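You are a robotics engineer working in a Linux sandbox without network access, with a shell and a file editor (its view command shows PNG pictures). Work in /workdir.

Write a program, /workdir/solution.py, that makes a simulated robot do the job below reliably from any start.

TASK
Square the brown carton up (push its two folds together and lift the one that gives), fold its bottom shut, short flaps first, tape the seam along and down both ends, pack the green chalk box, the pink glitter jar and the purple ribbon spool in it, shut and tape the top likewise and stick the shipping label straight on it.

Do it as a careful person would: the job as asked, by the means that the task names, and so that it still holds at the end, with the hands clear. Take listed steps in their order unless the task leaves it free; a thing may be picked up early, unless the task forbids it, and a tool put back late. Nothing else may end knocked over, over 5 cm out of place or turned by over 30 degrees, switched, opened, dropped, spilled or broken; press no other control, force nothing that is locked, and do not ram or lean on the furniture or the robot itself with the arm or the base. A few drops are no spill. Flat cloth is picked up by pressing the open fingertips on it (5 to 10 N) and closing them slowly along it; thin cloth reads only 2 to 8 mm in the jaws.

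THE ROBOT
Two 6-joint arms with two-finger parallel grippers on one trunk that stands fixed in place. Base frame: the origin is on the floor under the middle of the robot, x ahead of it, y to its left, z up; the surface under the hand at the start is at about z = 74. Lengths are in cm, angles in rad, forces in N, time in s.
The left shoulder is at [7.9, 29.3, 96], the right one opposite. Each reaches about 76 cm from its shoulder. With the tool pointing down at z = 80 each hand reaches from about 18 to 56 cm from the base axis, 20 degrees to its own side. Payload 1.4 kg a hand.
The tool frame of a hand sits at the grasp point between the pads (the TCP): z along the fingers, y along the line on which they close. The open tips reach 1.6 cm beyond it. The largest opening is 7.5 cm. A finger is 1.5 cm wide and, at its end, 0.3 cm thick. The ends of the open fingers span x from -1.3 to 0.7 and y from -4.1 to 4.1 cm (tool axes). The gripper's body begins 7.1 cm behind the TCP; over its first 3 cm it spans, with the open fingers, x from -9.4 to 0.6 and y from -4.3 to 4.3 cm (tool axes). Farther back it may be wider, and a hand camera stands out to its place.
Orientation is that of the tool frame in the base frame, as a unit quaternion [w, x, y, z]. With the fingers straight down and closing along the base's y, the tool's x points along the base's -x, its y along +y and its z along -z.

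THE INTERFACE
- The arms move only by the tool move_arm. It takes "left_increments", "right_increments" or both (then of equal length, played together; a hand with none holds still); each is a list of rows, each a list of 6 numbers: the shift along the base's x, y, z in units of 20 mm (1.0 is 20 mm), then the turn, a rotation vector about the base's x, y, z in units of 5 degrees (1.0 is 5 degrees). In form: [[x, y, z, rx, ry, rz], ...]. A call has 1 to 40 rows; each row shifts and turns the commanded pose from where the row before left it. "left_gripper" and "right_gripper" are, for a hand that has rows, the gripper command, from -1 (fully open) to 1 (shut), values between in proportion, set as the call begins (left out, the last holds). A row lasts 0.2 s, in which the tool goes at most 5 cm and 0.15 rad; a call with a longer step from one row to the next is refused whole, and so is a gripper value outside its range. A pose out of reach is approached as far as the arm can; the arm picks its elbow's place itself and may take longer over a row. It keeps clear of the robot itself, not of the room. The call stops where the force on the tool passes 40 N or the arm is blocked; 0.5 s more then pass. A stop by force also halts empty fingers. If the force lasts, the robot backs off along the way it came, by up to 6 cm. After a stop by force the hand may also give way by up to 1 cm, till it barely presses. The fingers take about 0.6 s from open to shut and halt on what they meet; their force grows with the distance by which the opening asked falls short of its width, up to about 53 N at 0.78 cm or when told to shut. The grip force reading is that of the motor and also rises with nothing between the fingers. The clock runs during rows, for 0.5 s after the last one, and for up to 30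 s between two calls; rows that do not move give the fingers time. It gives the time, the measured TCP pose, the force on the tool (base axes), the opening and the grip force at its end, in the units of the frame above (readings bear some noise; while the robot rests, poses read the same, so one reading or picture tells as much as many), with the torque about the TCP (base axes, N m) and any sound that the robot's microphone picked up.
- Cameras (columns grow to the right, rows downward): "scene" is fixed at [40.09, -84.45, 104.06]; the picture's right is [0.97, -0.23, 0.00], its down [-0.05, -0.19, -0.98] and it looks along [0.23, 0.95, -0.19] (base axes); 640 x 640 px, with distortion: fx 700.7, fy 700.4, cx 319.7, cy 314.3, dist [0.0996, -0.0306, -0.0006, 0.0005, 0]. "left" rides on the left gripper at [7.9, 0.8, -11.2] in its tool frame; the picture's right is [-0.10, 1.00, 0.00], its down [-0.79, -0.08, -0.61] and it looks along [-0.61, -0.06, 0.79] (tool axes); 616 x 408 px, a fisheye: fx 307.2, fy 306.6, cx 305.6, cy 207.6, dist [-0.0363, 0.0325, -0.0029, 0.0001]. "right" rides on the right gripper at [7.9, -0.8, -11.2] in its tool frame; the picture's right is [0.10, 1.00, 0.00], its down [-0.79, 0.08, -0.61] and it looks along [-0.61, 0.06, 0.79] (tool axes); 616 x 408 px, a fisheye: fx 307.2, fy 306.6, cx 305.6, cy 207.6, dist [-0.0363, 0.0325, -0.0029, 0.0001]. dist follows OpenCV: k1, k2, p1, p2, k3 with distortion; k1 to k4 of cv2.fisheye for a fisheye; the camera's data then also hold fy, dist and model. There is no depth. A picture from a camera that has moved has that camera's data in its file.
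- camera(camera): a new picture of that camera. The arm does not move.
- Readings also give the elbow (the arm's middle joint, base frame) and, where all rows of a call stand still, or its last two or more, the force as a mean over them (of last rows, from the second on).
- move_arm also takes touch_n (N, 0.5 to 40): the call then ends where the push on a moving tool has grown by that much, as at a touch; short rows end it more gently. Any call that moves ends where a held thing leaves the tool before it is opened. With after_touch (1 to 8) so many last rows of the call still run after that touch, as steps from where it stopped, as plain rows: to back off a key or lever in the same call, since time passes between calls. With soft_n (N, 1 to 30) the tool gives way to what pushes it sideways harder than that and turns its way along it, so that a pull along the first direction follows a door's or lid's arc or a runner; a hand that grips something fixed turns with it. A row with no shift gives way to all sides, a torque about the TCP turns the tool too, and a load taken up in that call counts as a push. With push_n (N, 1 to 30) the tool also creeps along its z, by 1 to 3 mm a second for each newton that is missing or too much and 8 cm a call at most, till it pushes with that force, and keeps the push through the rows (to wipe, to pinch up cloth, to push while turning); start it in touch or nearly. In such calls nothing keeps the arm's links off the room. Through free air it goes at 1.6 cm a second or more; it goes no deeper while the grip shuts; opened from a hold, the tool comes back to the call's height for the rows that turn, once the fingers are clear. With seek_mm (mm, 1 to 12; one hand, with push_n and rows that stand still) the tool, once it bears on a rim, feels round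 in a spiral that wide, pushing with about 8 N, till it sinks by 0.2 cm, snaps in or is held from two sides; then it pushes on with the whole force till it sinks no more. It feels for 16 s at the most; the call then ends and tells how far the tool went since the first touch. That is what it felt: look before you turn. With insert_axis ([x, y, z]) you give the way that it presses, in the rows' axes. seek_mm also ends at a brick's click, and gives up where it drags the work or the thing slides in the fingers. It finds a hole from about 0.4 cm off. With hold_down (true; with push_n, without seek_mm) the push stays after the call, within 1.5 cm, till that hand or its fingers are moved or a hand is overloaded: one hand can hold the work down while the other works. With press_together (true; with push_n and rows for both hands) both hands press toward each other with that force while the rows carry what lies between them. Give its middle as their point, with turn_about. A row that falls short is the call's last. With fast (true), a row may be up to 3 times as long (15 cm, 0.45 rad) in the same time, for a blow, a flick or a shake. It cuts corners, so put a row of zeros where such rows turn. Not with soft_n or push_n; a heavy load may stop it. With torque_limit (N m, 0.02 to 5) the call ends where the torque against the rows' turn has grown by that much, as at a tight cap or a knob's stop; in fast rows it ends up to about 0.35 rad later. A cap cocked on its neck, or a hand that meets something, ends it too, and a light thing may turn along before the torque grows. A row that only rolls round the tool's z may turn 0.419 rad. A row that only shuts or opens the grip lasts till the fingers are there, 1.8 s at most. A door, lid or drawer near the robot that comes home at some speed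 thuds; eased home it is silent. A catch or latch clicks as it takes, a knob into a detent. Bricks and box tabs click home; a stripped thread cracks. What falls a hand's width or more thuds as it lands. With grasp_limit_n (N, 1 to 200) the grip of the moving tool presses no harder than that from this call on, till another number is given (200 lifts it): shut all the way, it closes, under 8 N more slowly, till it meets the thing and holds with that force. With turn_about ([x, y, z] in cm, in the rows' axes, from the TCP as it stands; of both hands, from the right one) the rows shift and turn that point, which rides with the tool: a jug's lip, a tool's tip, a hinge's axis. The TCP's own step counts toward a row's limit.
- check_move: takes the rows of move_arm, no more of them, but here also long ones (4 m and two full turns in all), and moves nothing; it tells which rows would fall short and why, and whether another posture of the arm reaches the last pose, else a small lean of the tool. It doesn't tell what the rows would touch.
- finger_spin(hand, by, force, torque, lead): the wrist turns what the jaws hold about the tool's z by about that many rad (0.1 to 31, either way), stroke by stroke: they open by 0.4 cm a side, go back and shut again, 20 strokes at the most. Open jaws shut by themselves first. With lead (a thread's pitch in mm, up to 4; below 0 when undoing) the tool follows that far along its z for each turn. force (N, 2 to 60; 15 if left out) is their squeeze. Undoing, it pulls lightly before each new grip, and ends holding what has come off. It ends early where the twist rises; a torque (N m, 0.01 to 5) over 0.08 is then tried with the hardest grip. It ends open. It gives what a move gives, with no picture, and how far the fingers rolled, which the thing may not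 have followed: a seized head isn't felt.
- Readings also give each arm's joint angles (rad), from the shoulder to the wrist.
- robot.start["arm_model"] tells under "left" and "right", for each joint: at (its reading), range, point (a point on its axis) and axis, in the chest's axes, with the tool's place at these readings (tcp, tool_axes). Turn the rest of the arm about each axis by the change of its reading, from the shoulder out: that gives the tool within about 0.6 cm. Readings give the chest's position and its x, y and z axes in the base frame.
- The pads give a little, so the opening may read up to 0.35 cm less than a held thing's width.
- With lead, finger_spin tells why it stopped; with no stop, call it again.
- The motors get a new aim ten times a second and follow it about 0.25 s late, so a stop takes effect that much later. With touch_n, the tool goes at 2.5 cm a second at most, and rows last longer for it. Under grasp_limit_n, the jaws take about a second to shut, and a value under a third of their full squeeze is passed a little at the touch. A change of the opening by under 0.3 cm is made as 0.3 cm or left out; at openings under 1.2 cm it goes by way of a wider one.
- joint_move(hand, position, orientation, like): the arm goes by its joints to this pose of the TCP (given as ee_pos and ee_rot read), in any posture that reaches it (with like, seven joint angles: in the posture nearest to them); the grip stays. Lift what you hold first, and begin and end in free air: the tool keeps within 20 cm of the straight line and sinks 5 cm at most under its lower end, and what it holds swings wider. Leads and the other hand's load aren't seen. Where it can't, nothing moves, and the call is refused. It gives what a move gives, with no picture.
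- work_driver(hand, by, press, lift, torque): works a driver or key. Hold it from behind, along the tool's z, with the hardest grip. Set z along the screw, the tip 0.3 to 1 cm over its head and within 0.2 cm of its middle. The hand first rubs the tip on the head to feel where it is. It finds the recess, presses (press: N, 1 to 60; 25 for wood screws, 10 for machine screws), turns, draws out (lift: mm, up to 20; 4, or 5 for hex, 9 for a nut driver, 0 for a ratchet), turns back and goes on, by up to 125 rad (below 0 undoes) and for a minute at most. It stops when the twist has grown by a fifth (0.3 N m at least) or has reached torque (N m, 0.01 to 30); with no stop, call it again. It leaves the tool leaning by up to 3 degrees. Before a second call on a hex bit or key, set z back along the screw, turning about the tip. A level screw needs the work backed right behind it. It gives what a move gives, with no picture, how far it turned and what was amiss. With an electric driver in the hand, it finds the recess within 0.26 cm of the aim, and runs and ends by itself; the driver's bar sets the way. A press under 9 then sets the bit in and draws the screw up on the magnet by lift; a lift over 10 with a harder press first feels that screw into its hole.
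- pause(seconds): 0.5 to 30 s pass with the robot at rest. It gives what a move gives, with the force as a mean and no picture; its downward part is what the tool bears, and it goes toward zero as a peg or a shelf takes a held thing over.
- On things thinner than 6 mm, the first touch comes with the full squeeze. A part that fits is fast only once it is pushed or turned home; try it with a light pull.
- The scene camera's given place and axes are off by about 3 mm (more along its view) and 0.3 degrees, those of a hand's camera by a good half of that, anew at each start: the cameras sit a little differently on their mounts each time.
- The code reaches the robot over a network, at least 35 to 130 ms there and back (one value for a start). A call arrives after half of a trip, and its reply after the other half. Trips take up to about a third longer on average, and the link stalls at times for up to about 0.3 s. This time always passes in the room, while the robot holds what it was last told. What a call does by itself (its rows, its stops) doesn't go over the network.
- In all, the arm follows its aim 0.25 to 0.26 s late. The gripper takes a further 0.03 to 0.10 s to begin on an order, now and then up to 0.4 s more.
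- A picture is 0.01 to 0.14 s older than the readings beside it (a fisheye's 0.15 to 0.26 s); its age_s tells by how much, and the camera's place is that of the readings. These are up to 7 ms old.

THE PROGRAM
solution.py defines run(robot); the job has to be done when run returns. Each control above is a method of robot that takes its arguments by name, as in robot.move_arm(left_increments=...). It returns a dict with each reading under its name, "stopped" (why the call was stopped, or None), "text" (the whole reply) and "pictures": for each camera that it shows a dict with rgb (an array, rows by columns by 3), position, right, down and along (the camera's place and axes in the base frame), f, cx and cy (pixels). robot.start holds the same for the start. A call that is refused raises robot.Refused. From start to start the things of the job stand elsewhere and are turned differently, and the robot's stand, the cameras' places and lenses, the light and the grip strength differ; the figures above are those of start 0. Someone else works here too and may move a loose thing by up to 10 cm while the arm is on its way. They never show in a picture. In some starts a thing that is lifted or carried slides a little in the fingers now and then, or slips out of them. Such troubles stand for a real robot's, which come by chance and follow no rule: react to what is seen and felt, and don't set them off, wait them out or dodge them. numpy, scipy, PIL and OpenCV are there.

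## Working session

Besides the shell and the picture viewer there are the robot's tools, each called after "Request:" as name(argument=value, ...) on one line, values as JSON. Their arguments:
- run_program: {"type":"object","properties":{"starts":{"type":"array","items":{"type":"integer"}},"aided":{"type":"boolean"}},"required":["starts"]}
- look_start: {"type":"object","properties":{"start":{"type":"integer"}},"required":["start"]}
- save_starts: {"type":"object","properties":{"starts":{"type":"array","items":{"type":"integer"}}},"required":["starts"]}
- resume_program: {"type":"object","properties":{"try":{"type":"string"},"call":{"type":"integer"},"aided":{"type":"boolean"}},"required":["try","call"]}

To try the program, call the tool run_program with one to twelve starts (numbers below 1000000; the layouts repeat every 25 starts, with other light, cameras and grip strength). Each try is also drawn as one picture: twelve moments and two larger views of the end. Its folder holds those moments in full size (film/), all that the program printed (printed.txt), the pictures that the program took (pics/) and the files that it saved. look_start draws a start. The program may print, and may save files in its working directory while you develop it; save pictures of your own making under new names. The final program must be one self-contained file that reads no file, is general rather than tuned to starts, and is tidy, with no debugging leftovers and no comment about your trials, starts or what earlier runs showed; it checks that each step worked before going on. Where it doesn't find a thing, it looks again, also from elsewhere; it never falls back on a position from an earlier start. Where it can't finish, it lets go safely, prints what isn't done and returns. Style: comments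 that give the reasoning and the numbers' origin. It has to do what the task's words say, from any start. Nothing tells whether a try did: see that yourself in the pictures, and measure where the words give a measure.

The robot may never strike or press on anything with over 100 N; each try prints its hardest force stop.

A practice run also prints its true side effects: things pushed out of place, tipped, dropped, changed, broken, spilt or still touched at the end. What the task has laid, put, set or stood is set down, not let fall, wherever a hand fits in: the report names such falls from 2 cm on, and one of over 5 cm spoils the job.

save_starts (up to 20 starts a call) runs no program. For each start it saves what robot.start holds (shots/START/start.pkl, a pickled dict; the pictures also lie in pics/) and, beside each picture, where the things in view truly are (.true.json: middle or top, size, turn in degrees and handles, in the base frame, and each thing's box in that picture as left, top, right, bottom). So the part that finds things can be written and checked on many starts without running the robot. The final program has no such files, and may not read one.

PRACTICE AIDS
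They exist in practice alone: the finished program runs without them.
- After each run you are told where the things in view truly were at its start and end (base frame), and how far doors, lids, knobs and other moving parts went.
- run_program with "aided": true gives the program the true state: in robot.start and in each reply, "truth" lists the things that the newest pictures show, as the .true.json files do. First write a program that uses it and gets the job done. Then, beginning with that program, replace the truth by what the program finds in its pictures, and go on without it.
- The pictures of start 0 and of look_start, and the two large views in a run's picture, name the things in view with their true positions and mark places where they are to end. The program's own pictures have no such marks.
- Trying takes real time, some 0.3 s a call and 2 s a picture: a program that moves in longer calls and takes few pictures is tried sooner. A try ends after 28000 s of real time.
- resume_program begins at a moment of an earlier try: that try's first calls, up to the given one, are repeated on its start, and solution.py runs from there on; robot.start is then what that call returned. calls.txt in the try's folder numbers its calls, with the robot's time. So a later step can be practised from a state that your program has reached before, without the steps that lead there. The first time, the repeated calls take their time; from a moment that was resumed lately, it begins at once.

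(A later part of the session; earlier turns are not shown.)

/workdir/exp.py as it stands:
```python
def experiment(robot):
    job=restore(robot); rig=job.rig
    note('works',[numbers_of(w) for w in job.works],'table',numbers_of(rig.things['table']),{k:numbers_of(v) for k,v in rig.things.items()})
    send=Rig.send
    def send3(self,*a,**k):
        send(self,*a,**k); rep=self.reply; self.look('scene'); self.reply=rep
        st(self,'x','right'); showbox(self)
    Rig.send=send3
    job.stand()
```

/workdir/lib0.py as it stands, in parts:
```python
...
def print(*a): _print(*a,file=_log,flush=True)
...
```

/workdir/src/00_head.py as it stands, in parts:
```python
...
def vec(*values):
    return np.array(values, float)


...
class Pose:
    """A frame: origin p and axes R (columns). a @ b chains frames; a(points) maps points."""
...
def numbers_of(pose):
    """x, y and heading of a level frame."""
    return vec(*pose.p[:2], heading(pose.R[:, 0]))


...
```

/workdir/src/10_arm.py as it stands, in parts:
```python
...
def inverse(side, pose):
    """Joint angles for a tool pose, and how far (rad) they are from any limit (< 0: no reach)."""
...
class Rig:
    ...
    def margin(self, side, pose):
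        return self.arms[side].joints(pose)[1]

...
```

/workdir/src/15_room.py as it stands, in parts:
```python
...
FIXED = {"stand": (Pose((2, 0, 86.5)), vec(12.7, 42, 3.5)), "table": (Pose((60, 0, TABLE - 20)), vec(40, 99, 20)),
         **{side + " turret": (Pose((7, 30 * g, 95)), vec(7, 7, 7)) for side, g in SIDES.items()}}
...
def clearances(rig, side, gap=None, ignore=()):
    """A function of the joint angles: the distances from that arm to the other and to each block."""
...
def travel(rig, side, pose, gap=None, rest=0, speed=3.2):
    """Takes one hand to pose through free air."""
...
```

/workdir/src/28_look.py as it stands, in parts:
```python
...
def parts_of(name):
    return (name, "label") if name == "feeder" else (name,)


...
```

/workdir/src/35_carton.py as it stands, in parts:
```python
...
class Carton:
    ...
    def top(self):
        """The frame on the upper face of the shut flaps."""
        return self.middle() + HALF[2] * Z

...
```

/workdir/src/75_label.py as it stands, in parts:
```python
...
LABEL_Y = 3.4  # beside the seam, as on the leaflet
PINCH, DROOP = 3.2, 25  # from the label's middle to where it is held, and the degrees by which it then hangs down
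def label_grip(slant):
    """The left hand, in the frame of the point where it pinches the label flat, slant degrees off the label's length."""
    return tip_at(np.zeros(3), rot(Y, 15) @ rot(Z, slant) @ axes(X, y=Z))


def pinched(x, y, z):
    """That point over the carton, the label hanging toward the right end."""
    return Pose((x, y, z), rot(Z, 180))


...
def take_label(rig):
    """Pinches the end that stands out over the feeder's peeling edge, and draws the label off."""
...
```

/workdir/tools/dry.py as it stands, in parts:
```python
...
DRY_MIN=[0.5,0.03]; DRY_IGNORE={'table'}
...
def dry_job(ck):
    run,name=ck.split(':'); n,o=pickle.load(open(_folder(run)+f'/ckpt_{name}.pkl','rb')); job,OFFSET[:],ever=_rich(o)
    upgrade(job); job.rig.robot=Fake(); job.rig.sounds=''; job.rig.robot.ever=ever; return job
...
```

```bash
cd /workdir; cat > /tmp/t.py <<'E'
exec(open('/workdir/tools/dry.py').read())
for ck in ('095_start121:10','093_start122:10'):
    job=dry_job(ck); rig=job.rig; print(ck,numbers_of(job.carton.place),numbers_of(rig.things['feeder']))
    feeder=rig.things['feeder']
    def way(slant):
        tool = feeder @ Pose((-PINCH, 0, 7.5)) @ label_grip(slant)
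        return [tool + -5 * tool.R[:, 2], tool] + [tool + feeder.R @ by for by in (vec(-4, 0, 1.5), vec(-9, 0, 5.5))]
    d=clearances(rig,'left',2.5,parts_of('feeder')); names=['ahead','arm']+[n for n in {**FIXED,**rig.room} if n not in parts_of('feeder')]
    for slant in (0,-15,-30,-45,-60):
        print(slant,[(round(rig.margin('left',p),2),names[d(inverse('left',p)[0]).argmin()],round(d(inverse('left',p)[0]).min(),1)) for p in way(slant)])
    find=lambda rig,name,side: rig.things[name]
    DRY_MIN[0]=1.5
    take_label(rig); travel(rig,'left',job.carton.top()@pinched(2.8,LABEL_Y-0.3,7)@rig.arms['left'].holds[1])
E
python3 /tmp/t.py 2>&1 | sed 's/np.float64//g' | cut -c1-200
```

```text
095_start121:10 [ 50.4 -14.6 136.7] [63.7  3.8 27.1]
0 [((0.28), 'carton', (-5.2)), ((0.2), 'carton', (-3.4)), ((0.29), 'carton', (-5.0)), ((0.24), 'carton', (-1.0))]
-15 [((0.52), 'carton', (-4.8)), ((0.59), 'carton', (-3.1)), ((0.53), 'carton', (-4.5)), ((0.44), 'carton', (-0.8))]
-30 [((0.54), 'carton', (-3.7)), ((0.63), 'carton', (-2.5)), ((0.63), 'carton', (-4.3)), ((0.71), 'carton', (-0.7))]
-45 [((0.28), 'carton', (-0.2)), ((0.41), 'carton', (-1.0)), ((0.39), 'carton', (-3.4)), ((0.45), 'carton', (-0.5))]
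-60 [((0.11), 'carton', (3.2)), ((0.26), 'carton', (0.9)), ((0.22), 'carton', (-0.8)), ((0.26), 'carton', (-0.6))]
  dry#1 take_label:49  l m=0.28 carton=-0.3
  dry#2 take_label:51  l m=0.29 feeder=1.4 label=-0.1 carton=-1.5
  dry#4 take_label:57  l m=0.39 feeder=-6.4 label=-3.7 carton=-2.9
  dry#5 <module>:13  l m=0.48 carton=-0.6
093_start122:10 [ 48.7 -13.4 138. ] [61.5  4.9 17.2]
0 [((0.45), 'carton', (-4.0)), ((0.53), 'carton', (-2.8)), ((0.47), 'carton', (-3.8)), ((0.39), 'carton', (0.2))]
-15 [((0.64), 'carton', (-3.6)), ((0.69), 'carton', (-2.0)), ((0.69), 'carton', (-3.3)), ((0.64), 'carton', (0.7))]
-30 [((0.34), 'carton', (-0.9)), ((0.45), 'carton', (-1.2)), ((0.43), 'carton', (-2.5)), ((0.49), 'carton', (0.7))]
-45 [((0.15), 'carton', (2.5)), ((0.29), 'carton', (0.3)), ((0.24), 'carton', (-0.5)), ((0.28), 'carton', (1.2))]
-60 [((0.05), 'table', (4.8)), ((0.19), 'carton', (2.7)), ((0.13), 'carton', (1.9)), ((0.13), 'carton', (2.0))]
  dry#2 take_label:51  l m=0.16 feeder=1.4 label=-0.1 carton=0.3
  dry#4 take_label:57  l m=0.24 feeder=-6.4 label=-3.7 carton=-1.1
  dry#5 <module>:13  l m=0.28 carton=0.7
```

```bash
cd /workdir && wc -l src/*.py && cat build.py && cat tools/exp_all.py && cat src/50_flaps.py
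```

```text
   131 src/00_head.py
   297 src/10_arm.py
   173 src/15_room.py
   135 src/20_view.py
   123 src/22_fit.py
    92 src/25_shapes.py
   130 src/28_look.py
   129 src/30_calib.py
   114 src/35_carton.py
   159 src/38_square.py
   134 src/40_box.py
   128 src/50_flaps.py
   212 src/60_tape.py
   113 src/70_pack.py
   116 src/75_label.py
   180 src/80_plan.py
   189 src/90_main.py
   139 src/dev.py
  2694 total
#!/usr/bin/env python3
"""build.py [exp file] [run folder:checkpoint name]  -> solution.py (dev build)"""
import sys,glob,base64,pickle,os
os.chdir('/workdir')
exp=sys.argv[1] if len(sys.argv)>1 else 'exp.py'
s=''.join(open(f).read() for f in sorted(glob.glob('src/[0-9]*.py')))+open('src/dev.py').read()
ck='None'
if len(sys.argv)>2:
    run,name=sys.argv[2].split(':'); d=sorted(glob.glob(f'runs/{run}*'),key=len)[0]; raw=open(f'{d}/ckpt_{name}.pkl','rb').read()
    ck=repr(base64.b64encode(raw).decode()); print('resume',os.path.basename(d),'call',pickle.loads(raw)[0])
s+=f'CKPT={ck}\n'+open(exp).read()
compile(s,'solution.py','exec'); open('solution.py','w').write(s)
def experiment(robot):
    job=Job(Rig(Counted(robot))); steps(job,0,12)


# ---------------------------------------------------------------- flaps
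# Tool poses are in the carton's lid frame.

OVERBEND = 138  # a crease that is held there for some seconds springs back to about level


def straddle(side, angle):
    """The jaws' opening on a short flap. The left hand leans away from it, so that a flap that lags
    would jam between its fingers unless they are well apart; later they must clear the other hand."""
    return 3.5 if side == "right" else np.interp(angle, (55, 105), (5.0, 3.0))


def short_flap_tool(side, angle):
    """The tool on a short flap at that angle, 5.4 cm from its crease, and the way it pushes. The
    fingers straddle the flap and one pad pushes: on anything slipperier the tube slides askew."""
    inward = -SIDES[side] * X
    along, normal = inward * sind(angle) + Z * cosd(angle), inward * cosd(angle) - Z * sind(angle)
    point = -10.17 * inward - 0.4 * Z + 5.4 * along - 0.2 * normal
    if side == "right":
        R = aslant(95, np.interp(angle, (0, 60, 90, 150), (33, 25, 25, 22)))
    else:  # it has to lean toward its shoulder, so it rolls to keep its flank off the wall
        R = aslant(0, np.interp(angle, (0, 45, 105, 150), (40, 36, 34, 25))) @ rot(Z, np.interp(angle, (45, 120), (90, 20)))
    return tip_at(point, R, vec(0.2, -straddle(side, angle) / 2, 1.6)), normal


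def fold_short(rig, carton):
    """Both hands fold both short flaps at once, so that their pushes on the light carton cancel."""
    lid, first = carton.lid(), dict(zip(("left", "right"), np.clip(carton.flaps[:2] - 8, 0, 80)))

    def angle(side, stage):  # a flap that is partly folded already has less far to go
        return np.interp(stage, (0, OVERBEND), (first[side], OVERBEND))

    def at(side, stage, out=0.0, up=0.0):
        return lid @ (short_flap_tool(side, angle(side, stage))[0] + vec(SIDES[side] * out, 0, up))

    def gaps(stage):
        return {side: straddle(side, angle(side, stage)) for side in SIDES}

    # The fingers come down wide open, some 3 cm to either side of the flaps' edges.
    for side in SIDES:
        travel(rig, side, eased(rig, side, at(side, 0, 2, 4)), gap=6.0)
    rig.settle(*SIDES, within=0.3)
    confirm(rig, carton)
    rig.play({side: rig.line(side, at(side, 0, 2), speed=0.8) for side in SIDES})
    st(rig, 'astride')  # DEV
    if max(rig.lag(side)[2] for side in SIDES) > 1.0:
        raise Trouble("a finger has landed on a flap")
    rig.play({side: rig.line(side, at(side, 0), speed=0.4) for side in SIDES}, gaps(0))
    now, forces = 0, dict.fromkeys(SIDES, 3.0)
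    for goal in (9, 22, 35, 45, 58, 75, 105, OVERBEND):
        normals = {side: lid.R @ short_flap_tool(side, angle(side, goal))[1] for side in SIDES}
        for _ in range(3):
            stages = np.linspace(now, goal, max(3, int((goal - now) / 5)) + 1)[1:]
            rig.play({side: [at(side, stage) for stage in stages] for side in SIDES}, gaps(goal),
                     {side: forces[side] * normals[side] for side in SIDES})
            # A hand that lags pushes harder: the arm yields 1 cm to 1.2 N across the fingers.
            now, behind = goal, {side: -rig.lag(side) @ normals[side] for side in SIDES}
            for side in SIDES:
                forces[side] = np.clip(forces[side] + np.clip(1.2 * behind[side], -1.5, 2), 1, 8.5)
            showbox(rig, f'{goal} behind {f1(behind.values())} F {f1(forces.values())}')  # DEV
            if max(behind.values()) < 0.9:
                break
        if max(behind.values()) > 1.6:
            break  # a flap has caught; the next look shows what is left to do
    else:
        carton.flaps[:2] = 90
        rig.robot.pause(seconds=8)
    back = np.linspace(now - 8, 85 if now == OVERBEND else 0, 7)
    rig.play({side: [at(side, stage) for stage in back] for side in SIDES}, pushes=dict.fromkeys(SIDES, NO_PUSH))
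    rig.play({side: rig.line(side, eased(rig, side, rig.aim(side) + (3 * Z - 5 * rig.aim(side).R[:, 2]))) for side in SIDES})


def long_flap_tool(g, angle, back=0.0):
    """The left hand pinching the left upper corner of a long flap (g = 1: the near one)."""
    along = -g * Y * sind(angle) + Z * cosd(angle)
    fingers = -X * cosd(17) - along * sind(17)
    return Pose(vec(9.0, 7.15 * g, 0) + 5.4 * along - back * fingers, axes(fingers, x=-along))


def crease_long(rig, carton, g):
    """Rolls a long flap in; it springs back to 40 degrees. A pinch turns it by torque alone,
    where a push from the side would slide the light carton away."""
    k = 2 if g > 0 else 3
    lid, first = carton.lid() @ Pose((7.3 * g * sind(carton.shear), 0, 0)), np.clip(carton.flaps[k], -10, 20)

    def through(*angles):
        return {"left": [lid @ long_flap_tool(g, angle) for angle in np.linspace(*angles)]}

    park(rig, "right")
    travel(rig, "left", lid @ long_flap_tool(g, first, 5), gap=5.0)
    confirm(rig, carton)
    rig.go("left", lid @ long_flap_tool(g, first), speed=1.0)
    rig.grip("left", 0)
    st(rig, 'shut', 'left')  # DEV
    rig.play(through(first, first, 2), pushes={"left": -3.8 * Z})
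    rig.play(through(first, 76, 20), rest=12)
    showbox(rig)  # DEV
    carton.flaps[k] = 40
    rig.play(through(72, 46, 7), pushes={"left": NO_PUSH})
    rig.grip("left", 3.0)
    rig.go("left", lid @ long_flap_tool(g, 46, 5), speed=1.2)


EDGE = vec(0.5, 0, 1.6)  # the fingertips' straight edge, which touches when the hand leans its way

HOLD = 11.5  # N; the creases yield to about 10, and at 14 the robot takes the arm for blocked


def holding_tool(z, lean):
    return tip_at(vec(6.5, 0, z), aslant(0, lean + max(0, z - 2)), EDGE)


def hold_shut(rig, carton):
    """Presses both creased long flaps down with the left hand's fingers, one on each."""
    lid = carton.lid()
    # The steeper the hand, the less its soft wrist bends.
    lean = next((lean for lean in range(28, 36, 2) if all(rig.margin("left", lid @ holding_tool(z, lean)) > 0.1 for z in (2, 7.5))), 36)
    travel(rig, "left", lid @ holding_tool(7.5, lean), gap=7.5)
    confirm(rig, carton)
    rig.go("left", lid @ holding_tool(3.5, lean), speed=0.7)
    rig.go("left", lid @ holding_tool(2, lean), speed=0.4, gap=4.0, push=-4 * Z)
    # The fingers now stay as they are: closing, they would drag one flap over the other.
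    rig.go("left", lid @ holding_tool(0.2, lean), speed=0.25, push=-HOLD * Z, rest=3)
    st(rig, f'down {lean}', 'left'); showbox(rig)  # DEV
    if (rig.where("left")(EDGE) - lid.p)[2] > 1.6:
        raise Trouble("the long flaps do not go down")
```

```bash
cd /workdir && cat src/28_look.py && cat src/35_carton.py
```

```text
# ---------------------------------------------------------------- looking for things

PARK = {side: Pose((27, 52 * g, 99), rot(Y, -20) @ DOWN) for side, g in SIDES.items()}
# Till the table has been seen, the arms stay 10 cm above it and short of its far side.
UNKNOWN = {"unseen": (Pose((60, 0, TABLE)), vec(40, 99, 8)), "far side": (Pose((83, 0, TABLE)), vec(20, 99, 28))}
GAZE = unit((-0.34, 0, 0.94))  # a line of sight (tool axes) that passes clear over the fingers


def vantages(rig, side, target, distances, tilts, through=()):
    """Joint angles, line of sight and tool pose of the ways in which a hand's camera can look at
    target from those distances and angles to the vertical, unhindered but by the blocks in through."""
    blocks = [block for name, block in rig.room.items() if name not in through]
    clear, found = clearances(rig, side), []
    for distance, tilt, bearing in product(distances, tilts, range(0, 360, 30)):
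        ray = rot(Z, bearing) @ vec(sind(tilt), 0, -cosd(tilt))
        sight = np.array([(*target - back * ray, 1.0) for back in np.arange(3, distance, 1.5)])
        if all(to_block(sight, *block) > 0 for block in blocks):
            for roll in range(0, 360, 30):
                pose = tip_at(target - distance * ray, rot(ray, roll) @ axes(ray, x=X) @ axes(GAZE, x=X).T, CAMERA)
                q, margin = inverse(side, pose)
                if margin > 0.17 and clear(q).min() > 2:
                    found.append((q, ray, pose))
    return found


def look_from(rig, side, pose):
    travel(rig, side, pose, rest=2)
    return rig.look(side)


def outlooks(rig, side, target, distances=(24, 32, 42), tilts=(10, 30, 50), through=()):
    """Pictures of target, one after the other, each from the handiest place not yet tried."""
    options = vantages(rig, side, target, distances, tilts, through)
    while options:
        _, ray, pose = min(options, key=lambda option: np.abs(option[0] - rig.arms[side].read).sum())
        options = [option for option in options if option[1] @ ray < cosd(25)]
        yield look_from(rig, side, pose)


def block_at(name, pose):
    return pose @ BLOCKS[name][0], BLOCKS[name][1]


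def plain(name, pose):
    """Round things have no heading."""
    return pose if name in SHAPES else Pose(pose.p)


def parts_of(name):
    return (name, "label") if name == "feeder" else (name,)


def put(rig, name, pose):
    rig.things[name] = pose = plain(name, pose)
    rig.room.update({part: block_at(part, pose) for part in parts_of(name)})


def recognise(rig, views, name, area=EVERYWHERE):
    """Notes a thing's place if the views show it. A true fit agrees in 60 to 80 % of the pixels
    or of the rim (print and glare take the rest), a chance one in under 35 %."""
    pose, quality = search(views, name, area, [block for other, block in rig.room.items() if other not in (name, *UNKNOWN)])
    note("  sees", name, pose and numbers_of(pose), quality, len(views))  # DEV
    if quality > 0.4:
        if name in ("flat carton", "chalk box") and name in rig.things and pose.R[:, 0] @ rig.things[name].R[:, 0] < 0:
            pose = pose @ Pose(R=rot(Z, 180))  # their outlines look the same from both ends
        put(rig, name, pose)
    return quality > 0.4


def find(rig, name, side):
    """Looks for a thing round its last place, then all over the table."""
    if name in rig.things:
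        middle, views = rig.things[name](CLUES[name][1] if name in CLUES else 2 * Z), []
        for view in islice(outlooks(rig, side, middle, through=parts_of(name)), 4):
            views.append(view)
            if len(views) > 1 and recognise(rig, views, name, (middle[:2] - 16, middle[:2] + 16)):
                return rig.things[name]
    views = []
    for side, g in SIDES.items():
        park(rig, OTHER[side])
        for x, y in product((40, 60), (5, 30, 55)):
            views += islice(outlooks(rig, side, vec(x, g * y - 15, TABLE + 3), through=["unseen"]), 1)
    if not recognise(rig, views, name):
        raise Trouble(f"the {name} is not to be found")
    return rig.things[name]


def park(rig, side):
    if not alike(rig.aim(side), PARK[side], 3, 10):
        travel(rig, side, PARK[side])


def in_place(rig, side, name):
    """Whether the hand's camera shows a thing about where it is on record; the record is then made exact."""
    before, view = rig.things[name], rig.look(side)
    if name in SHAPES:
        now, quality = refine([view], name, [before])
    else:
        now, quality = search([view], name, (before.p[:2] - 5, before.p[:2] + 5))
    note("  hover", rig.robot.n, name, now and numbers_of(before.inv() @ now), quality); showerr(rig, name, now)  # DEV
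    if quality > 0.35 and alike(now, before, 1.5, 8):
        put(rig, name, now)
        return True
    return False


def close_in(rig, side, name, choose, gap, hover=6.0):
    """Takes the open fingers down round a thing, in the grip (in its frame) that choose(its pose)
    gives, and returns that grip. Someone may move it meanwhile, so the hand looks from above and once
    more when it is down; it does without that only if a search has just found the thing unmoved."""
    def tool(up):
        return eased(rig, side, rig.things[name] @ grip + up * Z)

    unmoved = False
    for _ in range(6):
        grip = choose(rig.things[name])
        travel(rig, side, tool(hover), gap=gap, rest=2)
        if in_place(rig, side, name) or unmoved:
            rig.go(side, tool(2.5))
            rig.settle(side)
            rig.go(side, tool(0), speed=0.6, rest=2)
            if rig.lag(side)[2] < 0.7 and (in_place(rig, side, name) or unmoved):
                rig.go(side, tool(0), speed=0.5)
                return grip
            rise(rig, side, hover, speed=1.2)
        before = rig.things[name]
        unmoved = alike(find(rig, name, side), before, 0.7, 4)
    raise Trouble(f"the {name} does not stay in its place")


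# ---------------------------------------------------------------- the squared carton
# Its place is a frame on the table under its middle: x along the seams and toward the left
# arm, y toward the robot. Its working end faces up, or, while it lies, the robot.

HALF = vec(10.35, 7.33, 5.28)  # half of the shut carton's outer size
FLAP = 7.0
CREASE = 5.1  # from the middle to the long flaps' creases; the short ones' are 0.4 nearer
OPEN_HALF = CREASE + FLAP


class Carton:
    def __init__(self, place):
        self.place, self.lying, self.shear = place, True, 0.0
        self.flaps = np.zeros(4)  # at the working end: left, right, near, far; 0 is open, 90 shut
        self.taped, self.sealed = False, False  # whether that end is taped, and whether the other is
        self.labelled = False
        self.was = None  # the carton as it was before a move that has not been checked yet

    def expect(self, **state):
        """Notes what the move that now begins should make of it."""
        self.was = copy(self)
        vars(self).update(state)

    def middle(self):
        return self.place + Z * (HALF[1] * cosd(self.shear) if self.lying else HALF[2] if self.sealed else OPEN_HALF)

    def lid(self):
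        """The frame level with the creases of the upper long flaps."""
        return self.middle() + CREASE * Z

    def top(self):
        """The frame on the upper face of the shut flaps."""
        return self.middle() + HALF[2] * Z

    def parts(self):
        body = self.middle() @ Pose(R=rot(X, -90 * self.lying))
        along, across, sheets = 10.3 * X, 7.3 * vec(sind(self.shear), cosd(self.shear), 0), []
        for out, side, crease, angle in zip((along, -along, across, -across), (across, across, along, along),
                                            (4.7, 4.7, CREASE, CREASE), self.flaps):
            sheets.append([out + g * side + z * Z for g in (1, -1) for z in (CREASE, -CREASE)])
            for end, angle in ((1, angle), (-1, 90 * self.sealed)):
                flap = FLAP * (end * Z * cosd(angle) - unit(out) * sind(angle))
                sheets.append([out + g * (side - 0.65 * unit(side)) + end * crease * Z + t * flap for g in (1, -1) for t in (0, 1)])
        return [(body(sheet), "card") for sheet in sheets]

    def block(self):
        corners = self.place.inv()(np.vstack([sheet for sheet, _ in self.parts()]))
        return self.place @ Pose((corners.max(0) + corners.min(0)) / 2), np.ptp(corners, axis=0) / 2

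    def fitted(self, views):
        """A copy with place, shear and flaps corrected to the outline in the views, and how well it fits."""
        def model(x, y, yaw, shear):
            seen.place, seen.shear = flat(x, y, yaw), np.clip(shear, -15, 15)  # it springs back to within 10 degrees
            return seen.parts()

        def with_flap(k, angle):
            seen.flaps[k] = angle
            # A flap that is seen against card only keeps the angle it is meant to have.
            return sum(patch.evidence(seen.parts()) for patch in patches) - 3 * abs(angle - self.flaps[k])

        seen, patches = copy(self), patches_of(views, self.middle().p, 25)
        seen.flaps, seen.was = self.flaps.copy(), None
        (x, y, yaw), before = numbers_of(self.place), self.place
        numbers, _ = fit(patches, model, [(x, y, yaw, self.shear)], vec(3, 3, 10, 8))
        for _ in range(2):
            # On a long way the fit may lose its heading, and the carton may leave the patches.
            if not alike(flat(*numbers[:3]), before, 3, 15):
                before = seen.place = flat(*numbers[:3])
                patches = patches_of(views, seen.middle().p, 25)
                numbers, _ = fit(patches, model, [(*numbers[:2], yaw + turn, self.shear) for turn in range(-60, 61, 30)], vec(3, 3, 10, 8))
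        if not self.lying:
            numbers[2] = 100 + wrap(numbers[2] - 100, 180)  # standing, it looks the same from both sides
        model(*numbers)
        # The short flaps stay shut under a creased long one, and all of them under the tape.
        for k in range(4 if self.taped else 2 * (self.flaps[2:].max() > 20), 4):
            seen.flaps[k] = max(range(-20, 101, 5), key=lambda angle: with_flap(k, angle))
        numbers, quality = fit(patches, model, [numbers], vec(0.7, 0.7, 3, 3))
        model(*numbers)
        return seen, quality


def see_carton(rig, carton):
    """Measures the carton from the fixed camera and from each free hand; returns the pictures.
    Its last move may have failed, so it is also tried as it was before."""
    rig.room["carton"] = carton.block()
    hands = [outlooks(rig, side, carton.middle().p, (37, 45), (35, 55), ["carton"]) for side in SIDES if not rig.arms[side].holds]
    views = []
    for _ in range(3):
        views = [view for hand in hands for view in islice(hand, 1)] + [rig.look("scene")] + views[:len(hands)]
        seen, quality = max((guess.fitted(views) for guess in (carton, carton.was) if guess), key=lambda found: found[1])
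        compare(rig, seen, quality, views)  # DEV
        # A true fit agrees in 80 % of the pixels or more. A false one needs all the shear it may have, or the brown floor.
        if quality > 0.75 and abs(seen.shear) < 14 and on_table(rig, seen.place.p[None]) > 0:
            vars(carton).update(vars(seen))
            rig.room["carton"] = carton.block()
            return views
    raise Trouble("the carton does not look as it should")


def confirm(rig, carton):
    """With the hands about to touch it: makes sure that nobody has moved the carton meanwhile."""
    seen, patches = copy(carton), patches_of([rig.look("scene")], carton.middle().p, 25)

    def model(x, y, yaw):
        seen.place = flat(x, y, yaw)
        return seen.parts()

    if patches:
        numbers, quality = fit(patches, model, [numbers_of(carton.place)], vec(3, 3, 10))
        note("  confirm", numbers - numbers_of(carton.place), quality, agreement(patches, carton.parts()))  # DEV
        if quality > agreement(patches, carton.parts()) + 0.12:
            raise Trouble("the carton has been moved")
```

```bash
cd /workdir && cat src/75_label.py src/80_plan.py
```

```text
# ---------------------------------------------------------------- the label

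LABEL_Y = 3.4  # beside the seam, as on the leaflet
PINCH, DROOP = 3.2, 25  # from the label's middle to where it is held, and the degrees by which it then hangs down


def label_grip(slant):
    """The left hand, in the frame of the point where it pinches the label flat, slant degrees off the label's length."""
    return tip_at(np.zeros(3), rot(Y, 15) @ rot(Z, slant) @ axes(X, y=Z))


def pinched(x, y, z):
    """That point over the carton, the label hanging toward the right end."""
    return Pose((x, y, z), rot(Z, 180))


def thumb(x, z):
    return tip_at(vec(x, LABEL_Y, z), aslant(150, 30), EDGE)


def label_at(views, carton, pinch, droop):
    """How far the label is from where it should be, if it is meant to reach out from the frame pinch and to
    droop so many degrees: a pose in that frame, or None if it is not there. In the arms' shadow it is as
    grey as the table, so only that part of it counts which is seen against the carton."""
    def model(x, y, yaw):
        return [((pinch @ Pose((x, y, 0), rot(Z, yaw) @ rot(Y, droop)))(LABEL * (1, 1, 0) + PINCH * X), "paper")]

    for view in views:
        outline = cv2.convexHull(view.project(carton.middle()(cuboid(0.4 - HALF, HALF - 0.4))).astype(np.int32))
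        within = cv2.fillConvexPoly(np.zeros_like(view.hidden), outline, 1) > view.hidden
        view.tints["paper"] = within * np.clip(3 - 16 * np.linalg.norm(view.chroma, axis=2), -1, 1).astype(np.float32)
    (x, y, yaw), quality = fit(patches_of(views, pinch(PINCH * X), 9), model, [np.zeros(3)], vec(1, 1, 8))
    note("  label seen", x, y, yaw, quality)  # DEV
    return Pose((x, y, 0), rot(Z, yaw)) if quality > 0.6 and np.hypot(x, y) < 4 else None


def take_label(rig):
    """Pinches the end that stands out over the feeder's peeling edge, and draws the label off."""
    def way(slant):
        tool = feeder @ Pose((-PINCH, 0, 7.5)) @ label_grip(slant)
        return [tool + -5 * tool.R[:, 2], tool] + [tool + feeder.R @ by for by in (vec(-4, 0, 1.5), vec(-9, 0, 5.5))]

    park(rig, "right")
    feeder = find(rig, "feeder", "left")
    slant = max((0, 15, -15, 30, -30, 45, -45), key=lambda slant: min(0.8, ease(rig, "left", way(slant), 2.5, parts_of("feeder"))))
    before, around, *off = way(slant)
    travel(rig, "left", before, gap=2.5)
    rig.settle("left")
    rig.go("left", around, speed=0.8, rest=2)
    rig.grip("left", 0)
    st(rig, f'label {slant}', 'left'); showlabel(rig, rig.things["feeder"])  # DEV
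    arm = rig.arms["left"]
    arm.holds = "label", label_grip(slant)
    arm.held = placed(label_grip(slant).inv(), np.array([(2.5, 0, -1, 3.5), (5.5, 0, -3, 3.5)]))
    rig.go("left", *off, speed=0.5)


def dab(rig, top, x):
    """Presses the label down with the right hand's fingertips: wiping would drag the carton along."""
    travel(rig, "right", top @ thumb(x, 3), gap=3.0)
    rig.go("right", top @ thumb(x, 0), speed=0.6)
    rig.play({"right": [top @ thumb(x, 0)] * 3}, pushes={"right": -6 * Z}, rest=2)


def end_dab(rig):
    rig.play({"right": [rig.aim("right")] * 2}, pushes={"right": NO_PUSH})
    rig.shift("right", 3 * Z, speed=0.7)


def lay_label(rig, carton):
    """Lays the label's hanging end on the carton, pins it with the right hand and lets go of the other end."""
    top, arm = carton.top(), rig.arms["left"]
    grip = arm.holds[1]

    def at(x, z):
        return top @ pinched(x, LABEL_Y - 0.3, z)

    travel(rig, "left", at(2.8, 7) @ grip)
    rig.settle("left")
    confirm(rig, carton)
    views = islice(outlooks(rig, "right", top(vec(-1, LABEL_Y, 4)), (26, 33), (20, 40), ["carton"]), 3)
    off = next(filter(None, (label_at([view], carton, at(2.8, 7), DROOP) for view in views)), None)
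    showlabel(rig, top)  # DEV
    if not off:
        arm.empty()
        raise Trouble("the label is not in the fingers")
    if not alike(off, Pose(), 0.8, 3):  # more than the measure's own error
        grip = off.inv() @ grip
        rig.go("left", at(2.8, 7) @ grip, speed=0.5)
    confirm(rig, carton)
    rig.go("left", at(2.8, 3.5) @ grip, at(3.1, 1.2) @ grip, speed=0.45, rest=2)
    showlabel(rig, top)  # DEV
    arm.empty()
    carton.labelled = True
    dab(rig, top, -3.5)
    rig.grip("left", 1.5)
    rig.go("left", at(8, 2) @ grip, speed=0.5)
    rig.go("left", at(11, 8) @ grip)
    end_dab(rig)
    park(rig, "left")


def press_label(rig, carton):
    for x in (0, 3.5):
        dab(rig, carton.top(), x)
        end_dab(rig)
    showlabel(rig, carton.top())  # DEV
    views = see_carton(rig, carton)
    off = label_at(views, carton, carton.top() @ pinched(PINCH, LABEL_Y, 0), 0)
    if not off:
        carton.labelled = False
        raise Trouble("the label is not on the carton")
    if not alike(off, Pose(), 3, 7):
        print("The label sticks, but not straight.")


# ---------------------------------------------------------------- where to work
# Each stage needs both arms in certain poses round the carton. Its place is chosen so that these
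# are in easy reach and clear of the feeder and the leaflet; loose things in the way are moved.

STAYING = "feeder", "label", "leaflet"


def dots(block):
    """A block as points, for measuring its distance from other blocks."""
    pose, half = block
    points = np.array(list(product(*[np.linspace(-h, h, int(h / 2) + 2) for h in half])))
    return np.column_stack([pose(points), np.zeros(len(points))])


def on_table(rig, points):
    """How far the outermost of the points is inside the table's edges."""
    return (TABLE_HALF - np.abs(rig.things["table"].inv()(points)[:, :2])).min()


def judge(rig, tools, solids):
    """For tools (side, pose, the hand's balls) and solid blocks: how well they fit in, as for ease
    but less a little for each loose thing in the way, and the balls that they take up."""
    margin = 10 * min(rig.margin(side, pose) for side, pose, _ in tools)
    if margin < 0:
        return margin - 9, None
    arms = np.vstack([arm_balls(side, inverse(side, pose)[0], hand)[:-4] for side, pose, hand in tools])
    swept = np.vstack([arms, *map(dots, solids)])
    room = min(from_trunk(arms), *(to_block(swept, *rig.room[name]) for name in STAYING))
    crowd = sum(to_block(swept, *rig.room[name]) < 1.5 for name in ("gun", *ITEMS) if name in rig.room)
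    return min(margin, room / 2, 1.2) - 0.08 * crowd, swept


def choose(what, options):
    """options: (score, balls, place). The best place and its balls."""
    score, swept, place = max(options, key=lambda option: option[0], default=(0, None, None))
    if swept is None:
        raise Trouble(f"there is no room to {what}")
    note("  place to", what, numbers_of(place), score)  # DEV
    return place, swept


def work_needs(place, sealed):
    """What shutting the bottom and turning the carton over takes, or, once that is sealed, the top and the label."""
    hand, carton = hand_balls(4), Carton(place)
    carton.lying, carton.sealed = False, sealed
    lid, with_gun = carton.lid(), np.vstack([hand, placed(WORK_GRIP.inv(), GUN_BALLS)])
    left = [*(long_flap_tool(g, angle) for g in (1, -1) for angle in (0, 76)), BRACE, holding_tool(0, 34), holding_tool(7.5, 34)]
    tools = [("left", lid @ pose, hand) for pose in left]
    tools += [(side, lid @ short_flap_tool(side, angle)[0], hand) for side in SIDES for angle in (0, OVERBEND)]
    tools += [("right", lid @ gun_tool(*at), with_gun) for at in ((-15, TAIL, -10), (-AT_WALL, 1, -10), (AT_WALL, TAIL, 55), (15, 3, 27))]
    if sealed:
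        tools += [("left", lid @ pinched(x, LABEL_Y, 1) @ label_grip(0), hand) for x in (3, 8)] + [("right", lid @ thumb(3.5, 0), hand)]
    else:
        for carton.lying in (False, True):
            tools += [(side, pose @ pivot_grip(side, carton.lying, out), hand) for side in SIDES for pose in turning_way(carton, place)[::3] for out in (0, 3)]
    return tools, [(place + 9 * Z, vec(HALF[0], HALF[1] if sealed else 12, 9))]


def choose_work(rig, sealed):
    """The seam points at the left arm, at about 137 degrees: only then do gun and left hand pass each other."""
    options, best = [], vec(50, -14.5) if sealed else vec(46.5, -13)
    for dx, dy, yaw in product(np.arange(-4, 4.1, 1), np.arange(-6, 6.1, 1.5), (134, 137, 140)):
        place = flat(*best + (dx, dy), yaw)
        score, swept = judge(rig, *work_needs(place, sealed))
        overhang = max(0, 0.5 - on_table(rig, place(cuboid(-HALF, HALF))))
        options.append((score - 0.3 * overhang - 0.03 * np.hypot(dx, dy) - 0.02 * abs(yaw - 137), swept, place))
    return choose("fold and tape", options)


def open_block(place):
    """The block that the carton takes up with its bottom shut and its top open."""
    return place + 8.7 * Z, vec(*HALF[:2], 8.7)


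def choose_packing(rig, works):
    options, hand = [], hand_balls(6)
    for x, y, yaw in product(range(36, 52, 2), range(-12, 5, 2), range(30, 80, 10)):
        place = flat(x, y, yaw)
        tools = [("left", place @ pose + h * Z, hand) for pose in PACKED.values() for h in (0, 11)]
        if min(rig.margin(*tool[:2]) for tool in tools) > 0:
            way = [work.toward(place, t) for work in works for t in (0.33, 0.67, 1)]
            tools += [("right", max((pose @ grip for grip in flap_grips(HALF[2] + CREASE)[::5]), key=lambda tool: rig.margin("right", tool)), hand)
                      for pose in way[:4]]
            score, swept = judge(rig, tools, map(open_block, way[:5]))
            overhang = max(0, 2.5 - on_table(rig, place(cuboid(-HALF, HALF) / 2)))
            options.append((score - 0.3 * overhang - 0.01 * np.hypot(x - 42, y + 4) - 0.003 * abs(yaw - 50), swept, place))
    return choose("pack", options)


def squaring_needs(place):
    tools = [("left", place @ fold_tool("left", FOLD + out, up), hand_balls(0)) for out, up in ((0, 0), (0.9, -0.5), (0.9, 3.5), (4, 1), (8, 10))]
    tools += [("right", place @ fold_tool("right", -FOLD - 0.9, up), hand_balls(1)) for up in (-0.5, 3.5)]
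    tools += [("right", place @ rising_fold(angle), hand_balls(3)) for angle in (45, 90, 125)]
    return tools, [block_at("flat carton", place), (place @ Pose((12, 0, 11)), vec(14, 12.1, 3.5))]


def free_spots(rig, swept, blocks):
    """Places for a thing to pack, clear of swept and the blocks. The table's near left corner
    comes first: there may be little room."""
    corner = rig.things["table"]((6 - TABLE_HALF[0], TABLE_HALF[1] - 6, 0))
    for x, y in sorted(product(range(24, 62, 2), range(-24, 46, 2)), key=lambda at: np.hypot(at[0] - max(corner[0], 32), at[1] - min(corner[1], 32))):
        spot = vec(x, y, TABLE + 1.5, 2.6)[None]
        if on_table(rig, spot[:, :3]) > 4 and min(to_block(spot, *block) for block in blocks) > 3 and (swept is None or to_balls(swept, spot) > 2):
            yield x, y


def choose_squaring(rig, work, needed):
    """The raised fold must be on the robot's right; the less the carton has to be slid, the better."""
    now, options = rig.things["flat carton"], []
    for place in [now] + [flat(*n) for n in product(range(42, 56, 3), range(-31, -6, 3), (numbers_of(now)[2], *range(70, 126, 11)))]:
        tools, solids = squaring_needs(place)
        if on_table(rig, place(np.array([X, -X]) * (FOLD + 1))) > 2 and place.R[1, 0] > 0.8:
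            score, swept = judge(rig, tools, solids + [block_at("flat carton", pose) for pose in sliding_way(now, place)[1:-1]])
            if swept is not None and place is not now:  # sliding may end a little off
                score = min(score, 0.6 + min(judge(rig, *squaring_needs(place + 1.5 * off))[0] for off in (X, -X, Y, -Y)))
            # The robot may take an arm for blocked once a joint yields by some 0.2 rad.
            strain = max(np.abs(torques(side, inverse(side, pose)[0], 16 * place.R[:, 0], TIP) / STIFFNESS)[:4].max() for side, pose, _ in tools[::5])
            score -= 5 * max(0, strain - 0.14)
            shift, turn = np.linalg.norm(place.p - now.p), np.linalg.norm(log(place.R @ now.R.T))
            options.append((score - 0.01 * shift - 0.1 * turn - 0.1 * (shift > 1) - 0.1 * (turn > 0.01), swept, place))
    # Of these the best from which the carton can be stood up, and which leaves the things room (15 spots each).
    fit_for = []
    for score, swept, place in sorted(options, key=lambda option: -option[0]):
        if swept is None or score < max([option[0] for option in fit_for], default=-9):
            break
        way = standing_way(rig, place @ Pose((6.8, 0, HALF[1])), work)
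        if way:
            stand_score, more = judge(rig, [(way[0], pose, hand_balls(6)) for pose in way[1][::4]], [])
            swept = swept if more is None else np.vstack([swept, more])
            room = sum(y > -10 for _, y in free_spots(rig, np.vstack([swept, needed]), [rig.room[name] for name in STAYING]))
            fit_for.append((score + min(0, stand_score - 0.5) + 0.03 * min(0, room - 50), swept, place))
    return choose("square the carton", fit_for)


def gun_places(rig, swept, grips):
    """Options, as for choose, to lay the gun clear of swept where it can be taken in those grips."""
    for x, y, yaw in product(range(38, 75, 3), range(-70, -39, 3), range(-24, 100, 12)):
        place = flat(x, y, yaw) @ Pose(-BLOCKS["gun"][0].p * (1, 1, 0))
        score, more = judge(rig, [("right", place @ grip + h * Z, hand_balls(6)) for grip in grips for h in (0, 5)], [block_at("gun", place)])
        if more is not None:
            # It lies on its side plate; the handle may stand out over the table's edge.
            support = on_table(rig, place(np.array([(0, 0, 0), (-10.5, 11.7, 0), (-16, 3.4, 0)]))) / 4
            score = min(score, to_block(swept, *block_at("gun", place)) / 2, support)
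            yield score - 0.005 * np.linalg.norm(place.p - rig.things["gun"].p), more, place


def clear_item(rig, name, swept, packing, needed):
    """Moves a thing till its place has the best grade to be had, which must be the needed one at least:
    1 if the left hand reaches it, 2 if it is also clear of swept, 3 if it can be packed from there
    while the carton stands at packing."""
    def grade(pose, least=0):
        clear, later = to_block(swept, *block_at(name, pose)) > 1.5, copy(rig)
        later.room = {**rig.room, "carton": open_block(packing)}
        if clear and handiest(later, "left", name, pose, PACKING_LEANS)[0] > 0.6:
            return 3
        return 1 + clear if least <= 1 + clear and handiest(rig, "left", name, pose, MOVING_LEANS)[0] > 0.3 else 0

    def places(side, grip, least):
        others = [block for other, block in rig.room.items() if other != name]
        for spot, yaw in product(free_spots(rig, swept if least > 1 else None, others), range(0, 360, 20)):
            pose = flat(*spot, yaw)
            if (grip_ease(rig, side, name, pose @ grip) > 0.6 and grade(plain(name, pose), least) >= least
                    and min(to_block(dots(block_at(name, pose)), *block) for block in others) > 2):
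                yield pose

    def better(side, grip):
        return next((place for least in range(3, grade(rig.things[name]), -1) for place in places(side, grip, least)), None)

    for _ in range(4):
        side = "left" if grade(rig.things[name]) else "right"
        if not better(side, handiest(rig, side, name, rig.things[name], MOVING_LEANS)[1]):
            break
        grip = take_item(rig, side, name, MOVING_LEANS)
        place = better(side, grip) or rig.things[name]
        note("  moves", name, side, numbers_of(rig.things[name]), numbers_of(place), grade(place))  # DEV
        set_down(rig, side, place)
    if grade(rig.things[name]) < needed:
        raise Trouble(f"found no place for the {name}")
```

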